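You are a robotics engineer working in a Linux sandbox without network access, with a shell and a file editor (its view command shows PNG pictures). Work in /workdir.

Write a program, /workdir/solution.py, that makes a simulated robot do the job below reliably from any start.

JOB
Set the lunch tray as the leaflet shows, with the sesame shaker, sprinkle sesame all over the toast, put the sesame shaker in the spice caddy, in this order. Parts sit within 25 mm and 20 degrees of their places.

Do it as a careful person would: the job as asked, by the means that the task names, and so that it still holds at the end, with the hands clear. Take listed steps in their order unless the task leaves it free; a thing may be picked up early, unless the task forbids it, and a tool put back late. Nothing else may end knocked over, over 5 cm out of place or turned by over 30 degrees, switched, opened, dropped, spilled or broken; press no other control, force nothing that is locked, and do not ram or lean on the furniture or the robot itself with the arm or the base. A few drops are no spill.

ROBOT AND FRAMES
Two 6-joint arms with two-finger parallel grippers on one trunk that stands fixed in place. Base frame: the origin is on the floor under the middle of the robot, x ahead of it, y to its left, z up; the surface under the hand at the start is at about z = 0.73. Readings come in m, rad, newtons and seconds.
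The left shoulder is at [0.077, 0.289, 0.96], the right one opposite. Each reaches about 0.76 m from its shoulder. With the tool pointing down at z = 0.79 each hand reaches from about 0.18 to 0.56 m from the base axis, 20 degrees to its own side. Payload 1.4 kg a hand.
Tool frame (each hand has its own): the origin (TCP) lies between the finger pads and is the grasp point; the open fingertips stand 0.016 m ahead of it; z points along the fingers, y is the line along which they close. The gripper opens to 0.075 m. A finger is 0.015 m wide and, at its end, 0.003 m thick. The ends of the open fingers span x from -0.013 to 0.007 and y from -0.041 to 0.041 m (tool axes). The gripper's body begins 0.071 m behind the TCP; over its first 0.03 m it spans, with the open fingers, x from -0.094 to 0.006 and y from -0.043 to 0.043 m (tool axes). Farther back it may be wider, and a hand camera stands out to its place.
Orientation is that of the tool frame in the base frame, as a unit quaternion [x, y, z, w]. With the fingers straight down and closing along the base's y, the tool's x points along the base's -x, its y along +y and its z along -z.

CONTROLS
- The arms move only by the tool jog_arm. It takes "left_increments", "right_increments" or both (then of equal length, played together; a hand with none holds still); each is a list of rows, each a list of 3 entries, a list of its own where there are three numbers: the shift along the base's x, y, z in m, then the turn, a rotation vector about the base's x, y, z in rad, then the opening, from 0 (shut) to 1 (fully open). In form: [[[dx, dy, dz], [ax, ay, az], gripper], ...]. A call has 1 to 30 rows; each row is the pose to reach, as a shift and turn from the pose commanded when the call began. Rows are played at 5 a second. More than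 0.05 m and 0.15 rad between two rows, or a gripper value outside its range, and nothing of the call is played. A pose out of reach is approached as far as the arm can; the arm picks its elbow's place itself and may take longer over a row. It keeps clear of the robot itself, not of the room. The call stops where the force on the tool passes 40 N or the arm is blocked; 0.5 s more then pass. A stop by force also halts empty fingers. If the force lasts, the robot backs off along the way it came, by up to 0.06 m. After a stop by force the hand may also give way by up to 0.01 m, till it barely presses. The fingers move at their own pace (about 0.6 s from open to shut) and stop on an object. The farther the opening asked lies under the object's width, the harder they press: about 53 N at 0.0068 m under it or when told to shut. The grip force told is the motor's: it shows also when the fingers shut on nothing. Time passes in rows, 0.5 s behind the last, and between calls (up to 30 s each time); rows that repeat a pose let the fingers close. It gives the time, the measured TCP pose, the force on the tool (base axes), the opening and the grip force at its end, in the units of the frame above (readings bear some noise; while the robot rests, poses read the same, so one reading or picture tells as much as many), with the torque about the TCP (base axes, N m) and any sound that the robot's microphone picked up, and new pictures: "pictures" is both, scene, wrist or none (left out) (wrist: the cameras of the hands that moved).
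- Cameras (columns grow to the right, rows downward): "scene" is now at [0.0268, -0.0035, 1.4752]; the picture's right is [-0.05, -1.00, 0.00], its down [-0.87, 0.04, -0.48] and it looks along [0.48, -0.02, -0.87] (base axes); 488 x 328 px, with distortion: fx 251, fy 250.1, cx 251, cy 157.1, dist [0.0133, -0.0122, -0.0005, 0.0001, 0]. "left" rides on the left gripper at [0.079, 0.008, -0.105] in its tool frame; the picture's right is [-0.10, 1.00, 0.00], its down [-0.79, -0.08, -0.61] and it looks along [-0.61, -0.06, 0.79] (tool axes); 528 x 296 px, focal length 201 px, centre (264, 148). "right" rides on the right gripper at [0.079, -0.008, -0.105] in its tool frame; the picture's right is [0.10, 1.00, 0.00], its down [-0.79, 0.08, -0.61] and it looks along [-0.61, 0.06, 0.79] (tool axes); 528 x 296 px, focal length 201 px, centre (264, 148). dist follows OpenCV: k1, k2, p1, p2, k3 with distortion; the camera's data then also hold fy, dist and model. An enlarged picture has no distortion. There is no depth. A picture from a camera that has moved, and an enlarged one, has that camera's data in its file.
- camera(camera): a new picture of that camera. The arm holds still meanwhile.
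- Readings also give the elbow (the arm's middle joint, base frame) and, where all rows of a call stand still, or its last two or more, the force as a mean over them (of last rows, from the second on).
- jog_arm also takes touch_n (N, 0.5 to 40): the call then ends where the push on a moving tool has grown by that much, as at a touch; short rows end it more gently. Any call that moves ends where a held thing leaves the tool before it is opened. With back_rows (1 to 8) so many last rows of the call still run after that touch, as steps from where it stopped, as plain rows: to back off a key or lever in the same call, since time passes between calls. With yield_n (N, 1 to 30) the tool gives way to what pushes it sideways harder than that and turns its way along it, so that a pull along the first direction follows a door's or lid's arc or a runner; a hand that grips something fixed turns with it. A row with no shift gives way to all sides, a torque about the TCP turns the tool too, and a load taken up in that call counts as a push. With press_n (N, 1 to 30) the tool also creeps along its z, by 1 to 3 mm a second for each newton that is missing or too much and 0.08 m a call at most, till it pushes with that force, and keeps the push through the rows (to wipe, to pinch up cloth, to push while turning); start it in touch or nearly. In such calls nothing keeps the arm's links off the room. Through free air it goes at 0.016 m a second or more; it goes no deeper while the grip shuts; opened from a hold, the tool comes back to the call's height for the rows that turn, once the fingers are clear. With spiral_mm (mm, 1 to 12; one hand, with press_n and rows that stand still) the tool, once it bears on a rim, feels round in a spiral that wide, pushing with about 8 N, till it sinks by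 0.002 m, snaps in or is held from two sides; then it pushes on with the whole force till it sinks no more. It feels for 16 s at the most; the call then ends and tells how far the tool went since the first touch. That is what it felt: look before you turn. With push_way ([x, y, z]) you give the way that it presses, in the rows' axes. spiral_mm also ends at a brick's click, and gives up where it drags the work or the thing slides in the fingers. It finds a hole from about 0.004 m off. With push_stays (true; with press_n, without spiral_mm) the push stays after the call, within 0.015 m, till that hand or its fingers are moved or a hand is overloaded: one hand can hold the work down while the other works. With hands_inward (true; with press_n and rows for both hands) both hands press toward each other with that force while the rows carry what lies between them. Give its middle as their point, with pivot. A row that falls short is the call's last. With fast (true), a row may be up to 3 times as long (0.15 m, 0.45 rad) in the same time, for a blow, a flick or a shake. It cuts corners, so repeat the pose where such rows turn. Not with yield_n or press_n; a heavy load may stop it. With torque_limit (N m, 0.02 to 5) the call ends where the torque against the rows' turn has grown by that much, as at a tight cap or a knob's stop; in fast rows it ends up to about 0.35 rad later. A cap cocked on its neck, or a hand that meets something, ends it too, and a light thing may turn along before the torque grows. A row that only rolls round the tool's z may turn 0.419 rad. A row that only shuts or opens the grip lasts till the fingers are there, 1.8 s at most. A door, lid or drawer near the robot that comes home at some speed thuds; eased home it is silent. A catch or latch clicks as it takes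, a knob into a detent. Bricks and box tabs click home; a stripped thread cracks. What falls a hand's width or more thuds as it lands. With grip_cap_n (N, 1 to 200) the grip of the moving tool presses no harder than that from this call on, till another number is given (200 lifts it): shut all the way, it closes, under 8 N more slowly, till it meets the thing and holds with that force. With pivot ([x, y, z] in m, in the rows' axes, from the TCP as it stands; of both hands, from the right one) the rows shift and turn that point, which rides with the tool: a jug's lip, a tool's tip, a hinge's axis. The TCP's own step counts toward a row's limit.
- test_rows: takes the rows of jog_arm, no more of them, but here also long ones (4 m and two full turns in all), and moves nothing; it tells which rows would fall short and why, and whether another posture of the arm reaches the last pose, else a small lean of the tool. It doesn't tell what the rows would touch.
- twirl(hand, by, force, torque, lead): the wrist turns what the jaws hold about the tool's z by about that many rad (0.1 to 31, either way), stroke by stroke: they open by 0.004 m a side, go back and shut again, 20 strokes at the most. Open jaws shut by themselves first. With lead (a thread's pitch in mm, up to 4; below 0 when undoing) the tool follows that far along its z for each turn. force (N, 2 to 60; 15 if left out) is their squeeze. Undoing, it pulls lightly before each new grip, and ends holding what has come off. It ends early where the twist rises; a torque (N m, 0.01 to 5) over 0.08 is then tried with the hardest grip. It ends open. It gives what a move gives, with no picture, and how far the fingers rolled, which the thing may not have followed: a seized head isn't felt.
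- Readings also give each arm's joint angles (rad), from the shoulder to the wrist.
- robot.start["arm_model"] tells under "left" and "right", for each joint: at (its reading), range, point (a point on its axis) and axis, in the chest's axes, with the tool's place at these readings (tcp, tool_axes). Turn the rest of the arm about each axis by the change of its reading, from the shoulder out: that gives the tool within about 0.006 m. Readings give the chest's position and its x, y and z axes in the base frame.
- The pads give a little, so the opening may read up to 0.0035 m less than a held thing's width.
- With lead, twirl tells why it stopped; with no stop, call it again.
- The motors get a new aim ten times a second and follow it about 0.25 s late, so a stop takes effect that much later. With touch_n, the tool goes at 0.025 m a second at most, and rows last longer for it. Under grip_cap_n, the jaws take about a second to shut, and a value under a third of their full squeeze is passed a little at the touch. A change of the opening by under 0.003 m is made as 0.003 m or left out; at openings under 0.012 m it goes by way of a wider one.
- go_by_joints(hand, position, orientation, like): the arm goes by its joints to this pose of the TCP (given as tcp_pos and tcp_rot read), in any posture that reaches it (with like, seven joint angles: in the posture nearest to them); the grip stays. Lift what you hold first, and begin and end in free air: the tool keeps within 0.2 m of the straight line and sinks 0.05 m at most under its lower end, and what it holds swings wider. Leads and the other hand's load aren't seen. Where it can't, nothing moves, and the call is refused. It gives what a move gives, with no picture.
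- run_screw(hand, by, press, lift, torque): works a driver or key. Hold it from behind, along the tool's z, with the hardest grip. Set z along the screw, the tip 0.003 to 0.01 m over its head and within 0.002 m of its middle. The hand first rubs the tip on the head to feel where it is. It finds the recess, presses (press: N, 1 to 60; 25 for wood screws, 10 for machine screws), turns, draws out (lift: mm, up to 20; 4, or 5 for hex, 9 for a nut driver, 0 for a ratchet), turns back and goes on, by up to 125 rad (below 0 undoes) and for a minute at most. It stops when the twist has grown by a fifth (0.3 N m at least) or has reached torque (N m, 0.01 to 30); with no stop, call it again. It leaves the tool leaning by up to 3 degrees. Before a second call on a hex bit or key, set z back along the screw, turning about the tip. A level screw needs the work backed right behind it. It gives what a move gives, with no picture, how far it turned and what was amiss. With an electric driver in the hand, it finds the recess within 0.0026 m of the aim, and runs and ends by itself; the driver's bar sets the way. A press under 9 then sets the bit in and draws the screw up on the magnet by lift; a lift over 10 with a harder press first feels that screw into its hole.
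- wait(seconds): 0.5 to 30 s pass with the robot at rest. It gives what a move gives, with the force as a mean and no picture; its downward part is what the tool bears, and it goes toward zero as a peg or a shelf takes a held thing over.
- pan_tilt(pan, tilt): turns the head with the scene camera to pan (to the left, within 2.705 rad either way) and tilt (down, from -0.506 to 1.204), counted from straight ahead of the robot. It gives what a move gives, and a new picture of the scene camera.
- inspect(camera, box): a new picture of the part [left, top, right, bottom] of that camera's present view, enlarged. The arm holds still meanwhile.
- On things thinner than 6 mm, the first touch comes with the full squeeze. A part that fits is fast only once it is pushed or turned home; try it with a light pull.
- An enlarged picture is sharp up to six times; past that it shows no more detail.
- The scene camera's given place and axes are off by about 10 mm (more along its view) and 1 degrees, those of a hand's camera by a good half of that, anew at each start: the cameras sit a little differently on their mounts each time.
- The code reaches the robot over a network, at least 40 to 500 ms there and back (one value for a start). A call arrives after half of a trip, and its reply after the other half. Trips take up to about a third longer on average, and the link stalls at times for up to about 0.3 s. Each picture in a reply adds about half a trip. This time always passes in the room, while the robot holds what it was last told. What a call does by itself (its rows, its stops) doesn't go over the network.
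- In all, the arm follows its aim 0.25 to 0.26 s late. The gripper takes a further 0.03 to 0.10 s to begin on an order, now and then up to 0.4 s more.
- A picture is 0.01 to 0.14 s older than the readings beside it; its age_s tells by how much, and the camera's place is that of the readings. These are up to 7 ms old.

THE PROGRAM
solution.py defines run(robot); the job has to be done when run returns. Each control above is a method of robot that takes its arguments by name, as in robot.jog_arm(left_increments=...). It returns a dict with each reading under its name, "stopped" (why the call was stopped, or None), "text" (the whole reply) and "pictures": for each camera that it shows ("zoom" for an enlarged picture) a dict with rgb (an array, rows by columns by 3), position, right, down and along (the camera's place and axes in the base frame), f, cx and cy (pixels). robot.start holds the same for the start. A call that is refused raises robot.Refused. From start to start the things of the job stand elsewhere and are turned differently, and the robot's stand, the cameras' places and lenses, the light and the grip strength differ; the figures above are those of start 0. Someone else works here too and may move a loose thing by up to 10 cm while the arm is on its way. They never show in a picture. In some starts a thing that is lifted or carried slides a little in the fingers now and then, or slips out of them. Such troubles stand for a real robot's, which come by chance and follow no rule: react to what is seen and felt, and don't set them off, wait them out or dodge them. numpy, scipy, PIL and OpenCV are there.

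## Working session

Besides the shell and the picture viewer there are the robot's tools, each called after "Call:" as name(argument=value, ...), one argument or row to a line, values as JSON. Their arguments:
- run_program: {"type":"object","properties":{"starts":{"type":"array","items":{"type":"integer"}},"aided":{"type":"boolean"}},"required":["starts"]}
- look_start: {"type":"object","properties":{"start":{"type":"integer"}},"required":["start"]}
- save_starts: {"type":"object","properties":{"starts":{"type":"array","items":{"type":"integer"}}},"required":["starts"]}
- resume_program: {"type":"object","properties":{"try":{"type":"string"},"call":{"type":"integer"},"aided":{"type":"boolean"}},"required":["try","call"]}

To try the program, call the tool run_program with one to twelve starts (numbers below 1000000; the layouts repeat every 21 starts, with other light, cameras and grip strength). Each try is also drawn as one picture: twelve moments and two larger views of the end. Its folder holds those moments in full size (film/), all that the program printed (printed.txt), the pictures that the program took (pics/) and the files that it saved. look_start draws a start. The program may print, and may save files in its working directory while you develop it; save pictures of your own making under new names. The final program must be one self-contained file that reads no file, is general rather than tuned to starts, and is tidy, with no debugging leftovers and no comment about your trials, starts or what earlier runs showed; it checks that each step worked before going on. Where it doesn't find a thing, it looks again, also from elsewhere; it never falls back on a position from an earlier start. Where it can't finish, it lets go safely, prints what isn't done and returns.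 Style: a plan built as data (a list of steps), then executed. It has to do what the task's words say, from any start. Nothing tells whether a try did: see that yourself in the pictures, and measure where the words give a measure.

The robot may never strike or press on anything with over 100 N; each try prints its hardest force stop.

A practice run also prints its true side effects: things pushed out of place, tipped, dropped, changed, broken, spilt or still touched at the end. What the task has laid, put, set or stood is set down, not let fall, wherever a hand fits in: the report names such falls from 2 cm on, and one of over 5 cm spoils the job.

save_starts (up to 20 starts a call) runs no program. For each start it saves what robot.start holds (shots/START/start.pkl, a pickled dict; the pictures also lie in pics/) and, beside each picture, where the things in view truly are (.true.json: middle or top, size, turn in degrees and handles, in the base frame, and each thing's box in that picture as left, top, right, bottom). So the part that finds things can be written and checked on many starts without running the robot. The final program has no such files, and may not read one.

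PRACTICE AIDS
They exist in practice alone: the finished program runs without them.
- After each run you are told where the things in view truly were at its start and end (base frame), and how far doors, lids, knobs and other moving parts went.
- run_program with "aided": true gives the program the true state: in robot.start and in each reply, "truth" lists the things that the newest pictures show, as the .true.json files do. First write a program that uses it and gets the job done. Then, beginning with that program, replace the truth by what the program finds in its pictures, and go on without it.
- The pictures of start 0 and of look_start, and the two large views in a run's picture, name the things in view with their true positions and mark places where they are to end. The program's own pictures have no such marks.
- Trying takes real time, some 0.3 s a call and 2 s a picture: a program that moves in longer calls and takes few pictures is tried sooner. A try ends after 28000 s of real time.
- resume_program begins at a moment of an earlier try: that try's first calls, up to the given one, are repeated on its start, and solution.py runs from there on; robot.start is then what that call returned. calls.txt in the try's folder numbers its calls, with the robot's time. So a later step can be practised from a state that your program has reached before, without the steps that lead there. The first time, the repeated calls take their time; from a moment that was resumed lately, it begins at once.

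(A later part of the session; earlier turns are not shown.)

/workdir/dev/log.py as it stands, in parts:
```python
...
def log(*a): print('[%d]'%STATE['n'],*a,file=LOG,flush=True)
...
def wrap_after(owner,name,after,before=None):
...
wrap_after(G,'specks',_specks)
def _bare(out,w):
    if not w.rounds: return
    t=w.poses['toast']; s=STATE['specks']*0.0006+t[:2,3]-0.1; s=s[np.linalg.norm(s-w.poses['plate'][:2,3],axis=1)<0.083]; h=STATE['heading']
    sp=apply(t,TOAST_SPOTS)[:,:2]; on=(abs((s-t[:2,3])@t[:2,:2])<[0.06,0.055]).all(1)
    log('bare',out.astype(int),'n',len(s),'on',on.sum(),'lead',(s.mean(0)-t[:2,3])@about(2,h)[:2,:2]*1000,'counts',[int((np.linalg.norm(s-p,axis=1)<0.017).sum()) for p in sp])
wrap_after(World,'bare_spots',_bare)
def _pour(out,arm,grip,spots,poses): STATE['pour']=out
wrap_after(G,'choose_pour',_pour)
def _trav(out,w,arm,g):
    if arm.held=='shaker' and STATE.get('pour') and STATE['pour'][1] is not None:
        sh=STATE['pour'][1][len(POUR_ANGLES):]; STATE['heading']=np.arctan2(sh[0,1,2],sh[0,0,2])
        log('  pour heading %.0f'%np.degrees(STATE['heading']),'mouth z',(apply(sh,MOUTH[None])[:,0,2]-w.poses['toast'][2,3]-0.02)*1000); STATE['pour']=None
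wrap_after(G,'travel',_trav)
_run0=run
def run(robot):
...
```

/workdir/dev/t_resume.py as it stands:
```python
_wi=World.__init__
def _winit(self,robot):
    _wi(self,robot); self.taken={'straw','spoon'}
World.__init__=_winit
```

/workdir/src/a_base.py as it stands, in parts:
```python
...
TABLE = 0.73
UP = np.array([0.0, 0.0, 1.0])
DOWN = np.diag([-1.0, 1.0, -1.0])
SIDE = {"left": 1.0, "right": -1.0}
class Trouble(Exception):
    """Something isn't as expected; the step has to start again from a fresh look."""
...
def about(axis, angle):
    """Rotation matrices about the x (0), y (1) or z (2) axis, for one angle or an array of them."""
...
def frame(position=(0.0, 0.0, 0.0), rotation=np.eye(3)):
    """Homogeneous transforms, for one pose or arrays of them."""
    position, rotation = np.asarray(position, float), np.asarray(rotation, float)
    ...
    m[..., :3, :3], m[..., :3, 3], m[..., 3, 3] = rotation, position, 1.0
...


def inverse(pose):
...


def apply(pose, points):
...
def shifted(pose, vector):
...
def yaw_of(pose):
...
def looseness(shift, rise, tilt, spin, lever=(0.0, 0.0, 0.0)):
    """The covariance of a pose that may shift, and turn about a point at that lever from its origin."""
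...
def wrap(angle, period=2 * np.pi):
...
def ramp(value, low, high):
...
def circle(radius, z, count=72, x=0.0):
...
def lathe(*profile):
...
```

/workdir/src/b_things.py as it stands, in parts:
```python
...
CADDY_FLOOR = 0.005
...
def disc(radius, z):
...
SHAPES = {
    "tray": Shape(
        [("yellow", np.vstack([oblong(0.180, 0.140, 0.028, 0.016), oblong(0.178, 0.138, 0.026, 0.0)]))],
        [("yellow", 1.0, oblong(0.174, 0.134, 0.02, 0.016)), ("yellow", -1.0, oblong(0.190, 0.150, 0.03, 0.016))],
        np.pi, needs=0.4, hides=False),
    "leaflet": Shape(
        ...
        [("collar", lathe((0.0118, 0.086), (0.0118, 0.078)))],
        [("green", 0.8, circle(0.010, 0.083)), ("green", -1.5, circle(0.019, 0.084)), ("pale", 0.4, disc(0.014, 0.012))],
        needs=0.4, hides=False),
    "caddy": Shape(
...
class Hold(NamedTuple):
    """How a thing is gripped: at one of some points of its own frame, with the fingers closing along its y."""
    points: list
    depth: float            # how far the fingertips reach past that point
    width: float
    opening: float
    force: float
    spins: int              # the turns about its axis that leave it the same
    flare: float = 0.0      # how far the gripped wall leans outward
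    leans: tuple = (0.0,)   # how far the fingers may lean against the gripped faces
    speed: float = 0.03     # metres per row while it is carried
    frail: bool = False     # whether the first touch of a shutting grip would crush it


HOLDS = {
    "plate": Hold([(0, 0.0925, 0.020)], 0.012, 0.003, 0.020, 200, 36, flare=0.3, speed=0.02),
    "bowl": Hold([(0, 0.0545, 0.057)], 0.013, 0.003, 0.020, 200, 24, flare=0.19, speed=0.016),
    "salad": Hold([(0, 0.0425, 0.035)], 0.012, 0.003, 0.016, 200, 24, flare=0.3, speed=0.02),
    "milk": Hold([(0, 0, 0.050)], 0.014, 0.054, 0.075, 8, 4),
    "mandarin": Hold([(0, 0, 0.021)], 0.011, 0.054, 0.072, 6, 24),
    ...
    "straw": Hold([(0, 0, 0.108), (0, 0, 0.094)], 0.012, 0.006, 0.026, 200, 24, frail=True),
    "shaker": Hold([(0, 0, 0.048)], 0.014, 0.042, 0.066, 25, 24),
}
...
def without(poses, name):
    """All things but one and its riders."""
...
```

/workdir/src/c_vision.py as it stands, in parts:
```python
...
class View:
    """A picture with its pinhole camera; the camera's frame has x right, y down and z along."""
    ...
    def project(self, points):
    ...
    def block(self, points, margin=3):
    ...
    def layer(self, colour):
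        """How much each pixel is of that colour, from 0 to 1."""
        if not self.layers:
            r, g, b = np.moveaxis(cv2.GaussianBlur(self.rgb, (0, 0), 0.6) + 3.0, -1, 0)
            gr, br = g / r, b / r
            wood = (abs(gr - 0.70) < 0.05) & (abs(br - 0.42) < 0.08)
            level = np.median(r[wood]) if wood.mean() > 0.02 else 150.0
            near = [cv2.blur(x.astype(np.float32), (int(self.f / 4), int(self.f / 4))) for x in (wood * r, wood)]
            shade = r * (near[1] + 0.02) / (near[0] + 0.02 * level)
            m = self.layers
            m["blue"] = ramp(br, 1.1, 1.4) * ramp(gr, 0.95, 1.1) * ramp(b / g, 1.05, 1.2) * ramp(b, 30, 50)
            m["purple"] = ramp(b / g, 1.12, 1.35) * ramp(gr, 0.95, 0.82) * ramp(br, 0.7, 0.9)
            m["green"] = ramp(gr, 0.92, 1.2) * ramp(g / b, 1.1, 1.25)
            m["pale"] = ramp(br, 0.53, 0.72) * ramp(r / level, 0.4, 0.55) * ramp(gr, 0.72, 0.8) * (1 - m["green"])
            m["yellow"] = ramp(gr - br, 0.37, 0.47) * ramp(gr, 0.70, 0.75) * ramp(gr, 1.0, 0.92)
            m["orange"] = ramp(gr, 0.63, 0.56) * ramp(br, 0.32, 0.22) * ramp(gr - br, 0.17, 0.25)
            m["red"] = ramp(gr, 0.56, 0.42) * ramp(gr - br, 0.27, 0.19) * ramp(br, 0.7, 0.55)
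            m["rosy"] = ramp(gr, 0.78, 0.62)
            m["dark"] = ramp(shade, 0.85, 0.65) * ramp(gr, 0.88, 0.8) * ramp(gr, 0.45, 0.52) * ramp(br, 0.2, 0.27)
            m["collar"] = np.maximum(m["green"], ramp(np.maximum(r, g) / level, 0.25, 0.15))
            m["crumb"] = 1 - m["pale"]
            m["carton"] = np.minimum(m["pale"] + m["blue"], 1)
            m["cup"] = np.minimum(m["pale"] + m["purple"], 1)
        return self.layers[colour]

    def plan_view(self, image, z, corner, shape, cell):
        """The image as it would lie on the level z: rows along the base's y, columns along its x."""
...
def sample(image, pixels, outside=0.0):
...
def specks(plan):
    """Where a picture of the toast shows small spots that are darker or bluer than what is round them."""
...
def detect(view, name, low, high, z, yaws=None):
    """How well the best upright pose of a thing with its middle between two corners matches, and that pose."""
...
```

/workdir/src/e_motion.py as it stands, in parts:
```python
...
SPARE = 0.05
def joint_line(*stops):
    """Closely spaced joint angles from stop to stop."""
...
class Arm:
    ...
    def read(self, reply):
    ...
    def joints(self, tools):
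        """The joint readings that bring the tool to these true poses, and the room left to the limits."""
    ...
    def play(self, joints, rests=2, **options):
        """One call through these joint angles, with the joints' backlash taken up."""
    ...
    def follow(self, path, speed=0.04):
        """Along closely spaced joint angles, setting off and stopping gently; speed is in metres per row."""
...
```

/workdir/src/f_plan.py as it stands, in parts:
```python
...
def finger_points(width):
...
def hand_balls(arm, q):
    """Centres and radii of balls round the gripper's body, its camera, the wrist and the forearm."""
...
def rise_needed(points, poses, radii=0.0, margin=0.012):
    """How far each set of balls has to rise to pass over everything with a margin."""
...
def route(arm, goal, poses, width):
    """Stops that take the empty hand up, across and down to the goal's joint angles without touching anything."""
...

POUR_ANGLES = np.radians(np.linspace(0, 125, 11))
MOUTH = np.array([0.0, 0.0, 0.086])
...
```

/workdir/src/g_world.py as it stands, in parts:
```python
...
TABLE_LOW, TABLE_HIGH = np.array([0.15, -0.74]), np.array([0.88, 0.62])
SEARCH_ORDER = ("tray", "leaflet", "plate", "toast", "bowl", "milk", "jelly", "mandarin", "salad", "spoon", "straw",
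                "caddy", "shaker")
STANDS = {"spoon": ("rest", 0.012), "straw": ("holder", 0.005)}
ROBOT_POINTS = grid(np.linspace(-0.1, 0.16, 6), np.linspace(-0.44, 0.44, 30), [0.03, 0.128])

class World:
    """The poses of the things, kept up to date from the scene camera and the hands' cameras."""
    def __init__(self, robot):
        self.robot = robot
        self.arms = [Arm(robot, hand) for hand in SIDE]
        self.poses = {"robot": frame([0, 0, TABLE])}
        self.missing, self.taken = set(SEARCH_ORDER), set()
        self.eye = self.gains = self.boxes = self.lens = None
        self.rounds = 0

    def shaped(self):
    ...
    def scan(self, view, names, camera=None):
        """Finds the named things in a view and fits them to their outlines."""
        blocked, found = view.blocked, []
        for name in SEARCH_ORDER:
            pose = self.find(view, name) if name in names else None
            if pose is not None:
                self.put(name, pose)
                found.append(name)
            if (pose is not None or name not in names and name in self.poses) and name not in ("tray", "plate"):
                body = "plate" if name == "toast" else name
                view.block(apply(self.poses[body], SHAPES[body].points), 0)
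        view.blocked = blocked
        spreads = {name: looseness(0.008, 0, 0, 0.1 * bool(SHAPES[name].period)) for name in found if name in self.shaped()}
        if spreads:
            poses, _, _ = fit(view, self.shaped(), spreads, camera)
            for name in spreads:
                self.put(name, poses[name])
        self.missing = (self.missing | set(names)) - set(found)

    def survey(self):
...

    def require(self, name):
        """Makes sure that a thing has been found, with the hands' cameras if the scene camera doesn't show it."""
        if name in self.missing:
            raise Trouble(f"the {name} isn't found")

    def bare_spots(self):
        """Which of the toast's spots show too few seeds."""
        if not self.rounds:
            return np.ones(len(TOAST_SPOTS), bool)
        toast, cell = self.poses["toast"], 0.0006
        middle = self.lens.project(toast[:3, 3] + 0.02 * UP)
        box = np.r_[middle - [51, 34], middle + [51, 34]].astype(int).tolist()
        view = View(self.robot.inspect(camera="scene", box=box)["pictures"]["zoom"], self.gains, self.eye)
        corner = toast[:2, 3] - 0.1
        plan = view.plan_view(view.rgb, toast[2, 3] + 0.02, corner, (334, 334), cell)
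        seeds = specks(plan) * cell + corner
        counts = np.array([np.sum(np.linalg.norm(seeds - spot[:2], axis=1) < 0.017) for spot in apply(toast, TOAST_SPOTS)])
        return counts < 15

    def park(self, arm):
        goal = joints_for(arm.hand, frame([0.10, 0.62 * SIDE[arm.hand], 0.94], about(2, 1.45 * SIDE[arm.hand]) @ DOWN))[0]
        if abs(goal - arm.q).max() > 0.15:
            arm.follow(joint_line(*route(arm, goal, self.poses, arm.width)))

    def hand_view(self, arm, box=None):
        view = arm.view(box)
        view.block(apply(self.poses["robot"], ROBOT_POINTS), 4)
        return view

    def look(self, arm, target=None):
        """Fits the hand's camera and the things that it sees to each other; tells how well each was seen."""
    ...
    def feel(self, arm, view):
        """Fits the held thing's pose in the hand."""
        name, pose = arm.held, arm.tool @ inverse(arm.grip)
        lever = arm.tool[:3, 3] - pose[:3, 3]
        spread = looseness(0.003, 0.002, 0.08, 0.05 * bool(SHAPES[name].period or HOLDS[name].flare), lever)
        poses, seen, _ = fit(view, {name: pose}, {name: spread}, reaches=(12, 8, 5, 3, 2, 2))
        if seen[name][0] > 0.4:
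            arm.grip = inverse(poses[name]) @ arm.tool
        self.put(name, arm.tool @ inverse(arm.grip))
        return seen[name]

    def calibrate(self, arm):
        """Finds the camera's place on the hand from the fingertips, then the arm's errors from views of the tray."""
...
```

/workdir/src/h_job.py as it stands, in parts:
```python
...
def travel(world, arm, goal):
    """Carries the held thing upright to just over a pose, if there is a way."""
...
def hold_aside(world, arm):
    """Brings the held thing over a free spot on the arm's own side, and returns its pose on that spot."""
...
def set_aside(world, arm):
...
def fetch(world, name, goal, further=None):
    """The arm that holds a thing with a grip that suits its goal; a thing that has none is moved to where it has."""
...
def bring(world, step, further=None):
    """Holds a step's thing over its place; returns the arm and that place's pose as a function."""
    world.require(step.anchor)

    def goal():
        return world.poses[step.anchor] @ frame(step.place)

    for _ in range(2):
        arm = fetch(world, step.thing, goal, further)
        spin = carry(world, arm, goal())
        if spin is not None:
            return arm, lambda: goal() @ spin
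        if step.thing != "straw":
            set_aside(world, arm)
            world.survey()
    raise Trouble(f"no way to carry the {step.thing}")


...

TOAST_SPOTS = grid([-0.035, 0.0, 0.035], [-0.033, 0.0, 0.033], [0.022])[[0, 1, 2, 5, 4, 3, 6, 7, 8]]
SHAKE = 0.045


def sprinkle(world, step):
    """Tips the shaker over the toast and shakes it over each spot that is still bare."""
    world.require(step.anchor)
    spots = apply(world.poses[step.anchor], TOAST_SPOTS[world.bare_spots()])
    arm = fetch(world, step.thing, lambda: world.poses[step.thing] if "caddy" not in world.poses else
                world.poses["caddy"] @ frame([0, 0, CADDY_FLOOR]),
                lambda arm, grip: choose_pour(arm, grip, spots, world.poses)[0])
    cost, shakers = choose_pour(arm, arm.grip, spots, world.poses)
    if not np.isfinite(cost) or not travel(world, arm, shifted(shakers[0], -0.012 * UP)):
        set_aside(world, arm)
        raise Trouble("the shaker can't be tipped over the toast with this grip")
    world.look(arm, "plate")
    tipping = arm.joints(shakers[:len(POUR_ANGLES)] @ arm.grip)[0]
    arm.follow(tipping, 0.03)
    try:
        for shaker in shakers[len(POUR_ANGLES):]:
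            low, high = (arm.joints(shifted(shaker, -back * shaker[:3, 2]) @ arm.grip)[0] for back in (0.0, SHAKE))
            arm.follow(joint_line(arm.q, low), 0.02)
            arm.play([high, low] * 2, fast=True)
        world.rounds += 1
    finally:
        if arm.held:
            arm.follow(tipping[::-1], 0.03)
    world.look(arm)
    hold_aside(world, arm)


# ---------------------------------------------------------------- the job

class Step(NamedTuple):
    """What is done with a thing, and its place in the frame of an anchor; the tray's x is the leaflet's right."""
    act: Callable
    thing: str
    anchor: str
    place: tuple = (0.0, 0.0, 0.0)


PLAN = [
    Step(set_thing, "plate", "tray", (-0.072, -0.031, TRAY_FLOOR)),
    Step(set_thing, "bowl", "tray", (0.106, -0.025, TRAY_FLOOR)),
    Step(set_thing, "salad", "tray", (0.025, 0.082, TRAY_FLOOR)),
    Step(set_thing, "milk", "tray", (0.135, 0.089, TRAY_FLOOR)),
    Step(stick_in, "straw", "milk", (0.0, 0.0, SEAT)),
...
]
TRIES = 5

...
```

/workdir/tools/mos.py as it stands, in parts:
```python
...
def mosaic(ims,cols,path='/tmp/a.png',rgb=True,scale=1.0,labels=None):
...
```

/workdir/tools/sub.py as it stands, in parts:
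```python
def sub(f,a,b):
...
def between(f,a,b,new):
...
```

View /tmp/a.png

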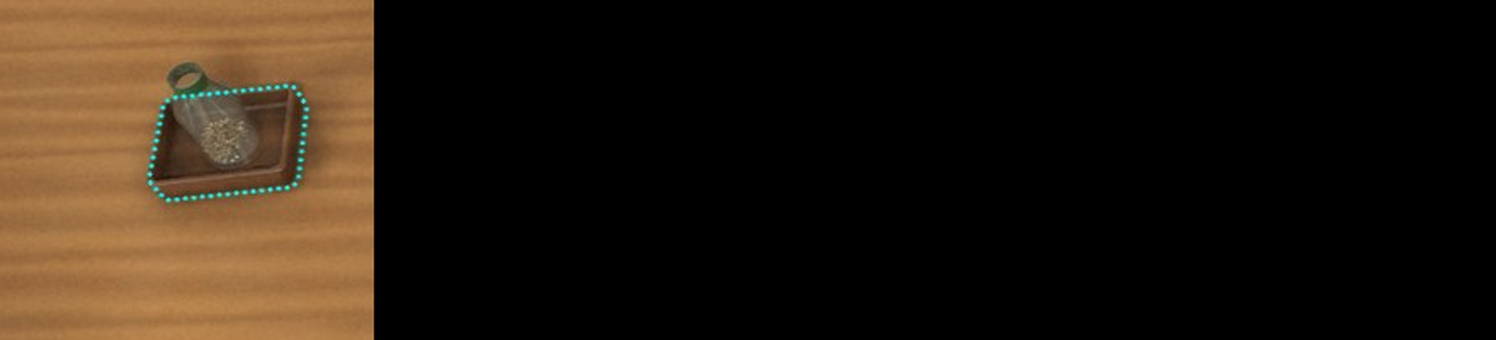

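```bash
cd /workdir; cat >> tools/dv.py <<'E'
def load_scan(f):
    d=pickle.load(open(f,'rb')); rgb=cv2.imdecode(d['jpg'],1); P=d['pose']
    v=View(dict(rgb=rgb,position=P[:3,3],right=P[:3,0],down=P[:3,1],along=P[:3,2],f=d['f'],cx=d['centre'][0]+0.5,cy=d['centre'][1]+0.5))
    v.blocked=np.unpackbits(d['blocked'])[:rgb.shape[0]*rgb.shape[1]].reshape(rgb.shape[:2]).astype(np.float32)
    return v,d
E
cat > /tmp/s.py <<'E'
exec(open('/workdir/tools/dv.py').read())
fs=[sorted(glob.glob(r+'/s*.pkl'))[k] for r in sorted(glob.glob('runs/03[24]_start*')) for k in (0,-1)]
sets={'old':SHAPES['shaker'].probes,
 'a':[("green",1.0,circle(0.010,0.083)),("green",-1.5,circle(0.019,0.084)),("green",-0.7,circle(0.002,0.086))],
 'b':[("green",1.0,circle(0.0108,0.082)),("green",-1.5,circle(0.019,0.084)),("green",-1.0,circle(0.003,0.085))],
 'c':[("moss",1.0,circle(0.0108,0.082)),("moss",-1.2,circle(0.019,0.084)),("moss",-0.7,circle(0.003,0.085))]}
ims=[]
for f in fs+['x']:
    if f=='x':
        v,d=load_scan(sorted(glob.glob('runs/036_start0/s*.pkl'))[0]); v.rgb=cv2.imread('runs/030_start0/v439.jpg')[...,::-1].astype(np.float32); d['poses']['shaker']=shifted(d['poses']['caddy'],0.005*UP)
        v.rgb[(v.rgb[...,1]>1.3*v.rgb[...,0])&(v.rgb[...,2]>1.2*v.rgb[...,0])]=[90,60,40]
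    else: v,d=load_scan(f)
    v.layer('green'); r,g,b=np.moveaxis(cv2.GaussianBlur(v.rgb,(0,0),0.6)+3,-1,0); v.layers['moss']=ramp(g/r,0.8,1.05)*ramp(g/b,1.1,1.25)*ramp(r,130,90)
    for n in SEARCH_ORDER[1:-2]:
        if n in d['poses'] and n not in d['missing']: v.block(apply(d['poses'][n],SHAPES[n].points),0)
    p=d['poses']['shaker']; out=[]; keep=v.blocked
    for k,pr in sets.items():
        SHAPES['shaker'].probes=pr; v.blocked=keep
        s,q=detect(v,'shaker',p[:2,3]-0.02,p[:2,3]+0.02,TABLE)
        v.block(apply(p,lathe((0.03,0),(0.03,0.09))),0); s2,_=detect(v,'shaker',TABLE_LOW,TABLE_HIGH,TABLE)
        out.append('%s %.2f/%.2f'%(k,s,s2))
    print(f[5:],*out)
E
python /tmp/s.py
```

```text
032_start1/s009.pkl old 0.54/0.40 a 0.41/0.01 b 0.43/0.01 c 0.63/0.08
032_start1/s269.pkl old 0.54/0.40 a 0.41/0.01 b 0.42/0.00 c 0.63/0.07
032_start2/s010.pkl old 0.52/0.40 a 0.39/0.13 b 0.38/0.06 c 0.64/0.15
032_start2/s287.pkl old 0.51/0.40 a 0.39/0.01 b 0.37/0.02 c 0.63/0.10
032_start3/s009.pkl old 0.43/0.40 a 0.40/0.02 b 0.42/0.02 c 0.65/0.18
032_start3/s531.pkl old 0.43/0.40 a 0.40/0.02 b 0.41/0.03 c 0.67/0.20
032_start4/s010.pkl old 0.54/0.40 a 0.40/0.01 b 0.38/0.04 c 0.56/0.15
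032_start4/s282.pkl old 0.55/0.40 a 0.40/0.01 b 0.38/0.01 c 0.57/0.06
034_start1/s009.pkl old 0.54/0.40 a 0.42/0.02 b 0.42/0.06 c 0.62/0.17
034_start1/s134.pkl old 0.53/0.40 a 0.41/0.03 b 0.40/0.06 c 0.62/0.18
034_start2/s010.pkl old 0.52/0.40 a 0.39/0.00 b 0.36/0.01 c 0.59/0.06
034_start2/s121.pkl old 0.51/0.40 a 0.37/0.01 b 0.36/0.01 c 0.61/0.07
034_start3/s009.pkl old 0.43/0.40 a 0.40/0.02 b 0.42/0.02 c 0.65/0.18
034_start3/s110.pkl old 0.43/0.40 a 0.40/0.00 b 0.41/0.01 c 0.66/0.08
034_start4/s010.pkl old 0.52/0.40 a 0.39/0.01 b 0.36/0.01 c 0.56/0.10
034_start4/s123.pkl old 0.54/0.40 a 0.40/0.01 b 0.38/0.01 c 0.59/0.04
034_start7/s009.pkl old 0.55/0.40 a 0.36/0.01 b 0.34/0.01 c 0.51/0.05
034_start7/s096.pkl old 0.55/0.40 a 0.36/0.01 b 0.35/0.01 c 0.50/0.05
034_start8/s010.pkl old 0.38/0.40 a 0.29/0.02 b 0.31/0.01 c 0.59/0.07
034_start8/s141.pkl old 0.39/0.40 a 0.29/0.02 b 0.29/0.02 c 0.54/0.07
 old 0.55/0.43 a 0.30/0.21 b 0.29/0.26 c 0.47/0.24
```

```bash
cd /workdir; cat > /tmp/e.py <<'E'
exec(open('/workdir/tools/sub.py').read())
sub('src/b_things.py','''        [("green", 0.8, circle(0.010, 0.083)), ("green", -1.5, circle(0.019, 0.084)), ("pale", 0.4, disc(0.014, 0.012))],
        needs=0.4, hides=False),''','''        [("moss", 1.0, circle(0.0108, 0.082)), ("moss", -1.2, circle(0.019, 0.084)), ("moss", -0.7, circle(0.003, 0.085))],
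        needs=0.3, hides=False),''')
sub('src/c_vision.py','''            m["collar"] =''','''            m["moss"] = ramp(gr, 0.8, 1.05) * ramp(g / b, 1.1, 1.25) * ramp(r / level, 0.85, 0.6)
            m["collar"] =''')
sub('src/b_things.py','''    frail: bool''','''    sag: float = 0.08       # how far it may have tipped in the fingers since it was last seen
    frail: bool''')
sub('src/b_things.py','0.066, 25, 24),','0.066, 25, 24, sag=0.01),')
sub('src/g_world.py','looseness(0.003, 0.002, 0.08,','looseness(0.003, 0.002, HOLDS[name].sag,')
sub('src/g_world.py','''"caddy", "shaker")''','''"shaker", "caddy")''')
sub('src/g_world.py','''        self.rounds = 0
''','''        self.plain, self.sprinkled = None, False
''')
sub('src/g_world.py','''name not in ("tray", "plate"):
                body''','''name not in ("tray", "plate", "shaker"):
                body''')
sub('src/g_world.py','''        self.missing = (self.missing | set(names)) - set(found)
''','''        gone = {name for name in names if name not in self.poses or self.in_sight(view, name)}
        self.missing = (self.missing | gone) - set(found)

    def in_sight(self, view, name):
        """Whether most of a thing would be in a view if it were still where it was."""
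        return sample(view.blocked, view.project(apply(self.poses[name], SHAPES[name].points)), 1.0).mean() < 0.25
''')
between('src/g_world.py','    def require','    def park','''    def require(self, name):
        """Makes sure that a thing has been found, with the hands' cameras if the scene camera doesn't show it."""
        for (x, y), arm in product(LOOKOUTS, self.arms[::-1]):
            if name in self.missing and not arm.held and "tray" in self.poses:
                if not arm.calibrated:
                    self.calibrate(arm)
                goal = arm.joints(frame([x, y * SIDE[arm.hand], 0.96], about(1, -0.5) @ DOWN))[0]
                arm.follow(joint_line(*route(arm, goal, self.poses, arm.width)))
                self.look(arm)
                self.scan(self.hand_view(arm), [name])
                self.park(arm)
        if name in self.missing:
            raise Trouble(f"the {name} isn't found")

    def seed_counts(self):
        """How many seeds lie round each of the toast's spots."""
        toast, cell = self.poses["toast"], 0.0006
        middle = self.lens.project(toast[:3, 3] + 0.02 * UP)
        box = np.r_[middle - [51, 34], middle + [51, 34]].astype(int).tolist()
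        view = View(self.robot.inspect(camera="scene", box=box)["pictures"]["zoom"], self.gains, self.eye)
        corner = toast[:2, 3] - 0.1
        seeds = specks(view.plan_view(view.rgb, toast[2, 3] + 0.02, corner, (334, 334), cell)) * cell + corner
        counts = np.sum(np.linalg.norm(seeds[:, None] - apply(toast, TOAST_SPOTS)[:, :2], axis=2) < 0.016, 0)
        if self.plain is None:
            self.plain = counts
        return counts - self.plain

''')
sub('src/g_world.py','''ROBOT_POINTS =''','''LOOKOUTS = ((0.40, 0.35), (0.40, 0.05), (0.52, 0.30))
TOAST_SPOTS = np.array([(0.035 * x, 0.032 * y, 0.02) for x, y in (
    (0, 0), (-1, -1), (1, 1), (-1, 1), (1, -1), (-1, 0), (1, 0), (0, -1), (0, 1))])
ROBOT_POINTS =''')
between('src/f_plan.py','POUR_ANGLES =',None,'''LEAST_TIP, MOST_TIP = np.radians([122, 135])
TIPPING = np.radians(np.linspace(0, 105, 8))
MOUTH = np.array([0.0, 0.0, 0.086])
LEAD = np.array([0.018, 0.0, 0.0])
SHAKER_POINTS = np.vstack([circle(0.021, 0.0, 8), circle(0.021, 0.055, 8), circle(0.012, 0.086, 4)])


def tipped(spots, aims, tips, heading, spin):
    """The shaker's poses as it tips over the spots' middle, and then, by each of the tips, strews seeds on each aim.

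    It tips toward heading and is turned by spin about its own axis; for columns of these there are rows of poses.
    """
    rotations = about(2, heading) @ about(1, np.r_[TIPPING, tips]) @ about(2, spin)
    mouths = np.vstack([[spots.mean(0)] * len(TIPPING), aims]) - about(2, heading) @ LEAD
    return frame(mouths - rotations @ MOUTH, rotations)


def cleared(arm, grip, shakers, poses):
    """The shaker's poses raised till it and the hand are clear of everything."""
    flat, others = shakers.reshape(-1, 4, 4), without(poses, "shaker")
    carried = np.vstack([SHAKER_POINTS, apply(grip, finger_points(HOLDS["shaker"].width))])
    centres, radii = hand_balls(arm, arm.joints(shifted(flat, 0.06 * UP) @ grip)[0])
    rise = np.maximum(rise_needed(apply(flat, carried), others, margin=0.022),
                      rise_needed(centres - 0.06 * UP, others, radii, 0.014))
    return shifted(flat, np.outer(rise, UP)).reshape(shakers.shape)


def choose_pour(arm, grip, poses):
    """The cheapest way to tip the shaker over the toast: its cost, and its heading and spin."""
    spots = apply(poses["toast"], TOAST_SPOTS)
    ways = np.array(list(product(np.arange(24) * np.pi / 12, repeat=2)))
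    shakers = tipped(spots, spots, [MOST_TIP] * len(spots), ways[:, :1], ways[:, 1:])
    q, room = arm.joints(shifted(shakers, 0.07 * UP) @ grip)
    able = (room.min(1) > 0) & (abs(np.diff(q, axis=1)).max((1, 2)) < 1.0)
    if not able.any():
        return np.inf, None
    shakers = cleared(arm, grip, shakers[able], poses)
    room = arm.joints(shakers @ grip)[1].min(1)
    fall = apply(shakers[:, len(TIPPING):], [MOUTH])[..., 0, 2] - spots[:, 2]
    costs = np.where(room > SPARE, 20 * (fall.max(1) + fall.mean(1)) + 2 * ramp(room, 0.3, 0.0) ** 2, np.inf)
    return costs.min(), ways[able][np.argmin(costs)]
''')
between('src/h_job.py','TOAST_SPOTS =','# ---------------------------------------------------------------- the job','''SHAKE = 0.045
ENOUGH_SEEDS = 24


def dose(world, arm, way, spot, tip):
    """Tips the shaker that far over one of the toast's spots, shakes it once and sets it upright again."""
    def shakers():
        spots = apply(world.poses["toast"], TOAST_SPOTS)
        return cleared(arm, arm.grip, tipped(spots, spots[[spot, spot]], [tip - 0.15, tip], *way), world.poses)

    if not travel(world, arm, shifted(shakers()[0], -0.012 * UP)):
        raise Trouble("no way to carry the shaker to the toast")
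    world.look(arm, "plate")
    poses = shakers()
    path = arm.joints(poses @ arm.grip)[0]
    back = arm.joints(shifted(poses[-1], -SHAKE * poses[-1, :3, 2]) @ arm.grip)[0]
    arm.follow(path[:-1], 0.03)
    try:
        arm.follow(path[-1:], 0.01)
        arm.play([back, path[-1]], fast=True)
    finally:
        if arm.held:
            arm.follow(path[-2::-1], 0.03)


def sprinkle(world, step):
    """Gives the toast's barest spot a dose at a time, and tips the shaker farther while too little comes out."""
    arm = fetch(world, step.thing, lambda: world.poses[step.thing] if "caddy" in world.missing else
                world.poses["caddy"] @ frame([0, 0, CADDY_FLOOR]), lambda arm, grip: choose_pour(arm, grip, world.poses)[0])
    cost, way = choose_pour(arm, arm.grip, world.poses)
    if not np.isfinite(cost):
        set_aside(world, arm)
        raise Trouble("the shaker can't be tipped over the toast with this grip")
    hold_aside(world, arm)
    tip, counts, idle = LEAST_TIP, world.seed_counts(), 0
    while counts.min() < ENOUGH_SEEDS and idle < 4:
        dose(world, arm, way, np.argmin(np.maximum(counts, 0) // 6), tip)
        hold_aside(world, arm)
        before, counts = counts, world.seed_counts()
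        gain = np.sum(counts - before)
        idle += tip == MOST_TIP and gain < 10
        tip = min(tip + np.radians(np.interp(gain, [5, 45], [2.0, 0.0])), MOST_TIP)
    world.sprinkled = counts.min() >= ENOUGH_SEEDS / 3


''')
between('src/h_job.py','TRIES = 5',None,'''TRIES = 6


def is_done(world, step):
    """Whether the latest pictures show a step's result."""
    if step.act is sprinkle:
        return world.sprinkled
    if world.missing & {step.thing, step.anchor} or any(arm.held == step.thing for arm in world.arms):
        return False
    off = inverse(world.poses[step.anchor] @ frame(step.place)) @ world.poses[step.thing]
    period = SHAPES[step.thing].period
    return np.linalg.norm(off[:2, 3]) < 0.016 and (not period or abs(wrap(yaw_of(off), period)) < np.radians(13))


def work(world, step):
    for arm in world.arms:
        if arm.held not in (None, step.thing):
            set_aside(world, arm)
    world.require(step.anchor)
    if not any(arm.held for arm in world.arms):
        world.require(step.thing)
    if not is_done(world, step):
        step.act(world, step)


def attempt(action, *arguments):
    """Runs an action and tells whether it went through."""
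    try:
        action(*arguments)
    except Trouble as trouble:
        print(f"Trouble: {trouble}")
        return False
    return True


def run(robot):
    """Does the first step whose result isn't seen, and looks again, till all are done or out of tries."""
    world, tries = World(robot), dict.fromkeys(PLAN, TRIES)
    while True:
        attempt(world.survey)
        left = [step for step in PLAN if not is_done(world, step)]
        step = next((step for step in left if tries[step]), None)
        if step is None:
            break
        tries[step] -= 1
        if not attempt(work, world, step):
            for arm in world.arms:
                if arm.held:
                    attempt(hold_aside, world, arm)
            if not any(arm.held for arm in world.arms):
                world.missing.add(step.thing)
    for arm in world.arms:
        if not arm.held or attempt(set_aside, world, arm):
            attempt(world.park, arm)
    for step in left:
        print(f"Not done: {step.act.__name__} {step.thing}, {step.anchor}")
''')
sub('src/h_job.py','''    world.require(step.anchor)

    def goal''','''    def goal''')
between('dev/log.py','def _bare','_run0=run','''def _bare(out,w):
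    t=w.poses['toast']; s=STATE['specks']*0.0006+t[:2,3]-0.1; s=s[np.linalg.norm(s-w.poses['plate'][:2,3],axis=1)<0.083]
    on=(abs((s-t[:2,3])@t[:2,:2])<[0.058,0.052]).all(1); old=STATE.get('seeds'); STATE['seeds']=s; txt=''
    if old is not None and len(s) and len(old) and 'dose' in STATE:
        new=s[np.linalg.norm(s[:,None]-old,axis=2).min(1)>0.0012]; way,spot=STATE['dose']
        if len(new)>25: txt='new %d off %s'%(len(new),((np.median(new,0)-apply(t,TOAST_SPOTS[spot])[:2])@about(2,way[0])[:2,:2]*1000).round())
    log('seeds',out,'n',len(s),'on',on.sum(),txt)
wrap_after(World,'seed_counts',_bare)
def _cl(out,*a): STATE['cl']=out
wrap_after(G,'cleared',_cl)
def _dose(out,w,arm,way,spot,tip):
    STATE['dose']=(way,spot); log('  dose spot',spot,'tip %.1f'%np.degrees(tip),'way',np.degrees(way),'mouth %.0f'%((apply(STATE['cl'][-1],MOUTH)[2]-w.poses['toast'][2,3]-0.02)*1000))
wrap_after(G,'dose',_dose)
''')
E
python /tmp/e.py;  tools/build.sh dev/log.py dev/t_resume.py; python -c "import solution"; rm -f log.txt
```

```text
1806 solution.py
```

Call:
resume_program(
  try="030_start0",
  call=311,
  aided=true,
)

```text
start 0: the program ran to its end; ended at 1540 s after 321 calls; force stops 0; side effects: none; picture: runs/039_start0/film.png
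truly, at the start (base frame, m): lunch tray middle [0.417, -0.001, 0.738], turned -80.0 degrees; toast plate middle [0.366, 0.338, 0.74], turned -78.0 degrees; goulash bowl middle [0.3, -0.295, 0.758], turned -89.0 degrees; sprout salad dish middle [0.428, -0.292, 0.747], turned -99.0 degrees; small milk pack middle [0.253, -0.449, 0.766], turned -90.0 degrees; mandarin middle [0.439, -0.428, 0.75], turned 102.0 degrees; grape jelly cup middle [0.451, -0.569, 0.747], turned -43.0 degrees; school spoon middle [0.532, -0.384, 0.746], turned -102.0 degrees; drinking straw middle [0.583, -0.26, 0.797], turned -108.0 degrees; sesame shaker middle [0.607, 0.265, 0.773], turned 20.0 degrees; honey toast middle [0.367, 0.338, 0.743]; caddy top [0.589, 0.389, 0.735], turned -86.0 degrees; spoon rest middle [0.533, -0.377, 0.736], turned -102.0 degrees
truly, at the end (base frame, m): lunch tray middle [0.417, -0.001, 0.738], turned -80.0 degrees; toast plate middle [0.373, 0.06, 0.744], turned -57.0 degrees; goulash bowl middle [0.418, -0.11, 0.762], turned -99.0 degrees; sprout salad dish middle [0.5, -0.008, 0.751], turned -112.0 degrees; small milk pack middle [0.526, -0.115, 0.77], turned -80.0 degrees; mandarin middle [0.489, 0.143, 0.754], turned 96.0 degrees; grape jelly cup middle [0.5, 0.074, 0.751], turned -48.0 degrees; school spoon middle [0.33, -0.107, 0.738], turned -80.0 degrees; drinking straw middle [0.527, -0.115, 0.799], turned -123.0 degrees; sesame shaker middle [0.59, 0.382, 0.778], turned 39.0 degrees; honey toast middle [0.372, 0.058, 0.747]; caddy top [0.589, 0.389, 0.735], turned -86.0 degrees
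Trouble: the caddy isn't where it was
Trouble: the caddy isn't where it was
Trouble: the caddy isn't where it was
```

```bash
cd /workdir; grep -E "seeds|dose|TROUBLE|TAKE|scan|FINAL|END|  ! " runs/039_start0/log.txt | cut -c1-170
```

```text
[7] scan missing  tra0.76 lea0.97 pla0.94 toa0.81 bow0.65 mil0.61 jel0.85 man0.93 sal0.91 spo1.00 sha0.68 cad0.88
[7] scan missing  tra0.74 lea0.97 pla0.94 toa0.79 bow0.69 mil0.62 jel0.87 man0.93 sal0.91 spo1.00 sha0.72 cad0.88
[17] TAKE shaker left tilt 24 at [-1.7  0.4 49.4] cpu 12
[50] scan missing  tra0.76 lea0.96 pla0.94 toa0.79 bow0.69 mil0.63 jel0.86 man0.84 sal0.90 spo1.00 sha0.74 cad0.87
[50] TAKE shaker left tilt 56 at [-0.3  1.1 49.9] cpu 14
[62] seeds [0 0 0 0 0 0 0 0 0] n 57 on 16 
[71]   dose spot 0 tip 122.0 way [225. 105.] mouth 62
[74] seeds [36  2  4  1  3  3  7 12  4] n 163 on 115 new 127 off [-6.  7.]
[83]   dose spot 1 tip 122.0 way [225. 105.] mouth 61
[86] seeds [37 25  5  1  5  6  8 22  5] n 246 on 175 new 134 off [-22.  -1.]
[95]   dose spot 2 tip 122.1 way [225. 105.] mouth 63
[98] seeds [44 26  7  1  5  7 11 21  5] n 280 on 194 new 63 off [ 7. 20.]
[107]   dose spot 3 tip 123.7 way [225. 105.] mouth 66
[110] seeds [42 25  8 12  5  9 10 22 28] n 354 on 247 new 123 off [-31.   7.]
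[119]   dose spot 4 tip 124.3 way [225. 105.] mouth 67
[122] seeds [41 24  8 12 14  8 15 19 29] n 399 on 255 new 105 off [-12. -22.]
[131]   dose spot 2 tip 126.1 way [225. 105.] mouth 71
[134] seeds [41 24 23 12 16  9 18 21 31] n 472 on 293 new 145 off [-3. 17.]
[143]   dose spot 5 tip 127.1 way [225. 105.] mouth 71
[146] seeds [55 21 25 17 16 19 22 22 44] n 530 on 349 new 162 off [-29.   0.]
[155]   dose spot 3 tip 127.1 way [225. 105.] mouth 72
[158] seeds [56 21 26 23 15 27 21 23 46] n 575 on 371 new 130 off [-26.   6.]
[167]   dose spot 4 tip 128.5 way [225. 105.] mouth 75
[170] seeds [55 20 27 24 13 26 16 21 46] n 574 on 361 new 83 off [-24. -25.]
[179]   dose spot 4 tip 130.5 way [225. 105.] mouth 79
[182] seeds [55 21 24 24 15 27 20 20 46] n 570 on 363 new 57 off [-20. -26.]
[191]   dose spot 4 tip 132.5 way [225. 105.] mouth 83
[194] seeds [53 23 24 24 17 28 23 22 45] n 568 on 363 new 61 off [-12. -32.]
[203]   dose spot 4 tip 134.4 way [225. 105.] mouth 86
[206] seeds [62 21 26 23 20 28 21 27 46] n 609 on 383 new 110 off [ 8. -9.]
[215]   dose spot 1 tip 135.0 way [225. 105.] mouth 85
[218] seeds [56 26 25 22 20 28 22 27 47] n 620 on 387 new 52 off [-56. -16.]
[227]   dose spot 3 tip 135.0 way [225. 105.] mouth 88
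[230] seeds [55 25 27 23 20 27 25 28 46] n 622 on 389 new 38 off [-53.  38.]
[239]   dose spot 3 tip 135.0 way [225. 105.] mouth 88
[242] seeds [57 25 25 24 20 27 23 28 45] n 607 on 383 new 32 off [-41.  25.]
[251]   dose spot 4 tip 135.0 way [225. 105.] mouth 87
[254] seeds [57 23 26 25 19 28 23 28 45] n 609 on 385 new 43 off [ -2. -21.]
[260] scan missing  tra0.75 lea0.97 pla0.92 toa0.74 bow0.68 mil0.62 jel0.83 man0.87 sal0.90 spo1.00 cad0.88
[265] TROUBLE the caddy isn't where it was
[273] scan missing  tra0.75 lea0.97 pla0.93 toa0.75 bow0.68 mil0.63 jel0.87 man0.87 sal0.91 spo1.00 cad0.89
[278] TROUBLE the caddy isn't where it was
[286] scan missing  tra0.75 lea0.97 pla0.93 toa0.75 bow0.68 mil0.63 jel0.87 man0.87 sal0.91 spo0.99 cad0.88
[293] TROUBLE the caddy isn't where it was
[301] scan missing  tra0.75 lea0.97 pla0.93 toa0.74 bow0.68 mil0.63 jel0.87 man0.87 sal0.91 spo1.00 cad0.88
[319] scan missing  tra0.75 lea0.97 pla0.95 toa0.74 bow0.68 mil0.63 jel0.87 man0.84 sal0.91 spo1.00 sha0.65 cad0.75
[319] END cpu 28
[319] FINAL pla[ 4 -2] bow[2 7] sal[-4 -1] mil[-4 -1] man[ 5 -1] jel[ 3 -4] spo[3 3]
```

```bash
cd /workdir; python - <<'E'
import cv2,glob,sys
sys.path.insert(0,'tools'); from mos import mosaic
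fs=sorted(glob.glob('runs/039_start0/t*.png'))
ims=[cv2.imread(f)[:,:334] for f in fs[:12]+fs[-1:]]+[cv2.imread(fs[-1])[:,334:]]
mosaic(ims,5,rgb=False,scale=0.9,labels=[f[-7:-4] for f in fs[:12]+fs[-1:]*2])
E
cp /tmp/a.png /tmp/b.png; python tools/mos.py 2 1.2 runs/039_start0/v265.jpg runs/039_start0/v278.jpg runs/039_start0/v30[3-9].jpg; sed -n '/^\[17\]/,/^\[62\]/p' runs/039_start0/log.txt | cut -c1-220;  sed -n '/^\[260\]/,$p' runs/039_start0/log.txt | cut -c1-220
```

```text
[17] RELAY [460. 280. 730.]
[17] TAKE shaker left tilt 24 at [-1.7  0.4 49.4] cpu 12
[20] look l shaker d [ 3 -2  0 -1 -3 -3] tra 0.97/30 jel 0.86/35 sal 0.67/12 sha 0.94/16 cad 0.67/15 | shaker pos [582.8 254.5 730. ] tilt 0.0 TRUE [0.607, 0.265, 0.773] z0 0.73 tilt 0 yaw 20.0
[22] look l shaker d [ 0 -1  0  0  0 -2] tra 1.00/26 jel 0.30/10 man 1.00/14 sha 0.94/18 cad 0.84/31 | shaker pos [582.2 255.6 730. ] tilt 0.0 TRUE [0.607, 0.265, 0.773] z0 0.73 tilt 0 yaw 20.0
[28]   fingers 0.000 width 0.0413 grip 25.2 F [ 2.5 -1.1 -0.2]
[31] look l None d [-1  0  0 -1  1  1] tra 0.73/11 cad 0.50/46 sha 0.67/24 | shaker pos [584.3 255.7 741.2] tilt 0.1 TRUE [0.609, 0.267, 0.786] z0 0.742 tilt 0 yaw 20.0
[33]   travel heights [12. 12.] cost 0.10
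[34] look l None d [ 0  1  2  3 -8 -3] tra 0.88/51 pla 0.68/22 mil 0.60/10 jel 0.81/42 man 0.97/38 sal 0.42/19 cad 0.83/65 sha 0.67/24 | shaker pos [463.7 277.9 746.7] tilt 0.9 TRUE [0.487, 0.286, 0.791] z0 0.748 tilt 1 
[36] look l None d [ 0  0  0  0 -1  0] tra 0.92/50 pla 0.65/26 mil 0.55/11 jel 0.80/41 man 0.95/37 sal 0.39/18 cad 0.84/64 sha 0.70/23 | shaker pos [459.9 279.6 745.5] tilt 0.2 TRUE [0.483, 0.288, 0.791] z0 0.747 tilt 0 
[41]   fingers 0.052 width 0.0523 grip 0.1 F [ 0.1 -0.9  1.2]
[50] sticks_out True
[50] scan missing  tra0.76 lea0.96 pla0.94 toa0.79 bow0.69 mil0.63 jel0.86 man0.84 sal0.90 spo1.00 sha0.74 cad0.87
[50] TAKE shaker left tilt 56 at [-0.3  1.1 49.9] cpu 14
[52] look l shaker d [ 0 -1  1 -5 -4  2] tra 1.00/51 pla 1.00/25 man 1.00/18 sha 0.69/16 cad 0.71/24 | shaker pos [461.6 279.3 730. ] tilt 0.0 TRUE [0.485, 0.289, 0.773] z0 0.73 tilt 0 yaw 20.0
[54] look l shaker d [ 0  1  0 -2  1  0] tra 1.00/63 pla 1.00/33 man 0.77/22 sha 0.94/17 cad 0.26/19 | shaker pos [462.5 278.7 730. ] tilt 0.0 TRUE [0.485, 0.289, 0.773] z0 0.73 tilt 0 yaw 20.0
[57]   fingers 0.000 width 0.0413 grip 26.0 F [2.  2.9 3.7]
[59] look l None d [-1  0 -1  0  1 -1] tra 0.99/67 pla 1.00/40 man 0.95/22 cad 0.36/39 sha 0.97/31 | shaker pos [460.2 276.9 740.7] tilt 0.5 TRUE [0.483, 0.288, 0.783] z0 0.739 tilt 0 yaw 21.0
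[61]   travel heights [12. 12.] cost 0.14
[62] seeds [0 0 0 0 0 0 0 0 0] n 57 on 16 
[260] sticks_out True
[260] scan missing  tra0.75 lea0.97 pla0.92 toa0.74 bow0.68 mil0.62 jel0.83 man0.87 sal0.90 spo1.00 cad0.88
[262]   travel heights [12.7 34. ] cost 0.24
[263] look l caddy d [ 0 -1  1 -3  0 -2] tra 0.97/36 pla 1.00/8 man 0.90/20 cad 0.53/17 sha 0.97/31 | shaker pos [562.7 371.5 764.8] tilt 0.2 TRUE [0.585, 0.382, 0.806] z0 0.763 tilt 1 yaw 39.0
[265] TROUBLE the caddy isn't where it was
[265] look l caddy d [0 0 0 0 0 0] tra 0.97/34 pla 1.00/7 man 0.77/22 cad 0.29/17 | shaker pos [568.1 374.1 764.8] tilt 0.2 TRUE [0.59, 0.384, 0.806] z0 0.762 tilt 1 yaw 39.0
[267]   travel heights [34.8 12. ] cost 0.24
[273] sticks_out True
[273] scan missing  tra0.75 lea0.97 pla0.93 toa0.75 bow0.68 mil0.63 jel0.87 man0.87 sal0.91 spo1.00 cad0.89
[275]   travel heights [13.3 34. ] cost 0.24
[276] look l caddy d [ 0 -1  0 -1  1 -1] tra 0.89/35 pla 1.00/7 man 0.95/20 cad 0.56/16 sha 0.97/31 | shaker pos [564.3 371.8 763.9] tilt 0.1 TRUE [0.587, 0.383, 0.806] z0 0.762 tilt 1 yaw 39.0
[278] TROUBLE the caddy isn't where it was
[278] look l caddy d [0 0 0 0 0 0] tra 1.00/35 pla 1.00/6 man 0.86/22 cad 0.29/17 | shaker pos [566.3 372.8 763. ] tilt 0.5 TRUE [0.59, 0.384, 0.805] z0 0.761 tilt 1 yaw 39.0
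[280]   travel heights [34. 12.] cost 0.24
[286] sticks_out True
[286] scan missing  tra0.75 lea0.97 pla0.93 toa0.75 bow0.68 mil0.63 jel0.87 man0.87 sal0.91 spo0.99 cad0.88
[288]   travel heights [14. 34.] cost 0.24
[289] look l caddy d [ 0 -1  0 -1 -2 -1] tra 0.89/36 pla 1.00/9 man 0.86/22 cad 0.35/17 sha 0.97/31 | shaker pos [563.7 371.8 764.9] tilt 0.7 TRUE [0.586, 0.382, 0.806] z0 0.762 tilt 2 yaw 39.0
[291] look l caddy d [ 0 -1  0 -1  1 -1] tra 0.91/35 pla 1.00/7 man 0.95/20 cad 0.53/17 sha 0.97/31 | shaker pos [563.9 373.2 764. ] tilt 0.1 TRUE [0.587, 0.383, 0.805] z0 0.762 tilt 1 yaw 38.0
[293] TROUBLE the caddy isn't where it was
[293] look l caddy d [0 0 0 0 0 0] tra 1.00/34 pla 1.00/4 man 0.95/21 cad 0.28/18 | shaker pos [568.9 375.9 764.7] tilt 0.5 TRUE [0.591, 0.385, 0.806] z0 0.763 tilt 1 yaw 39.0
[295]   travel heights [34.7 12. ] cost 0.24
[301] sticks_out True
[301] scan missing  tra0.75 lea0.97 pla0.93 toa0.74 bow0.68 mil0.63 jel0.87 man0.87 sal0.91 spo1.00 cad0.88
[303]   travel heights [12.4 34. ] cost 0.24
[304] look l caddy d [ 0 -1  0 -1 -1 -1] tra 0.94/36 pla 1.00/7 man 0.90/20 cad 0.59/17 sha 0.97/31 | shaker pos [564.1 374.1 764.3] tilt 0.3 TRUE [0.587, 0.385, 0.806] z0 0.762 tilt 1 yaw 39.0
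[306] look l caddy d [ 0  0  0  0 -1 -1] tra 0.97/34 pla 1.00/5 man 0.90/20 cad 0.37/19 sha 0.97/31 | shaker pos [568.4 373.6 763.8] tilt 0.3 TRUE [0.591, 0.385, 0.805] z0 0.762 tilt 1 yaw 39.0
[311]   fingers 0.052 width 0.0523 grip 0.1 F [1.2 0.  0.6]
[319] sticks_out True
[319] scan missing  tra0.75 lea0.97 pla0.95 toa0.74 bow0.68 mil0.63 jel0.87 man0.84 sal0.91 spo1.00 sha0.65 cad0.75
[319] END cpu 28
[319] FINAL pla[ 4 -2] bow[2 7] sal[-4 -1] mil[-4 -1] man[ 5 -1] jel[ 3 -4] spo[3 3]
```

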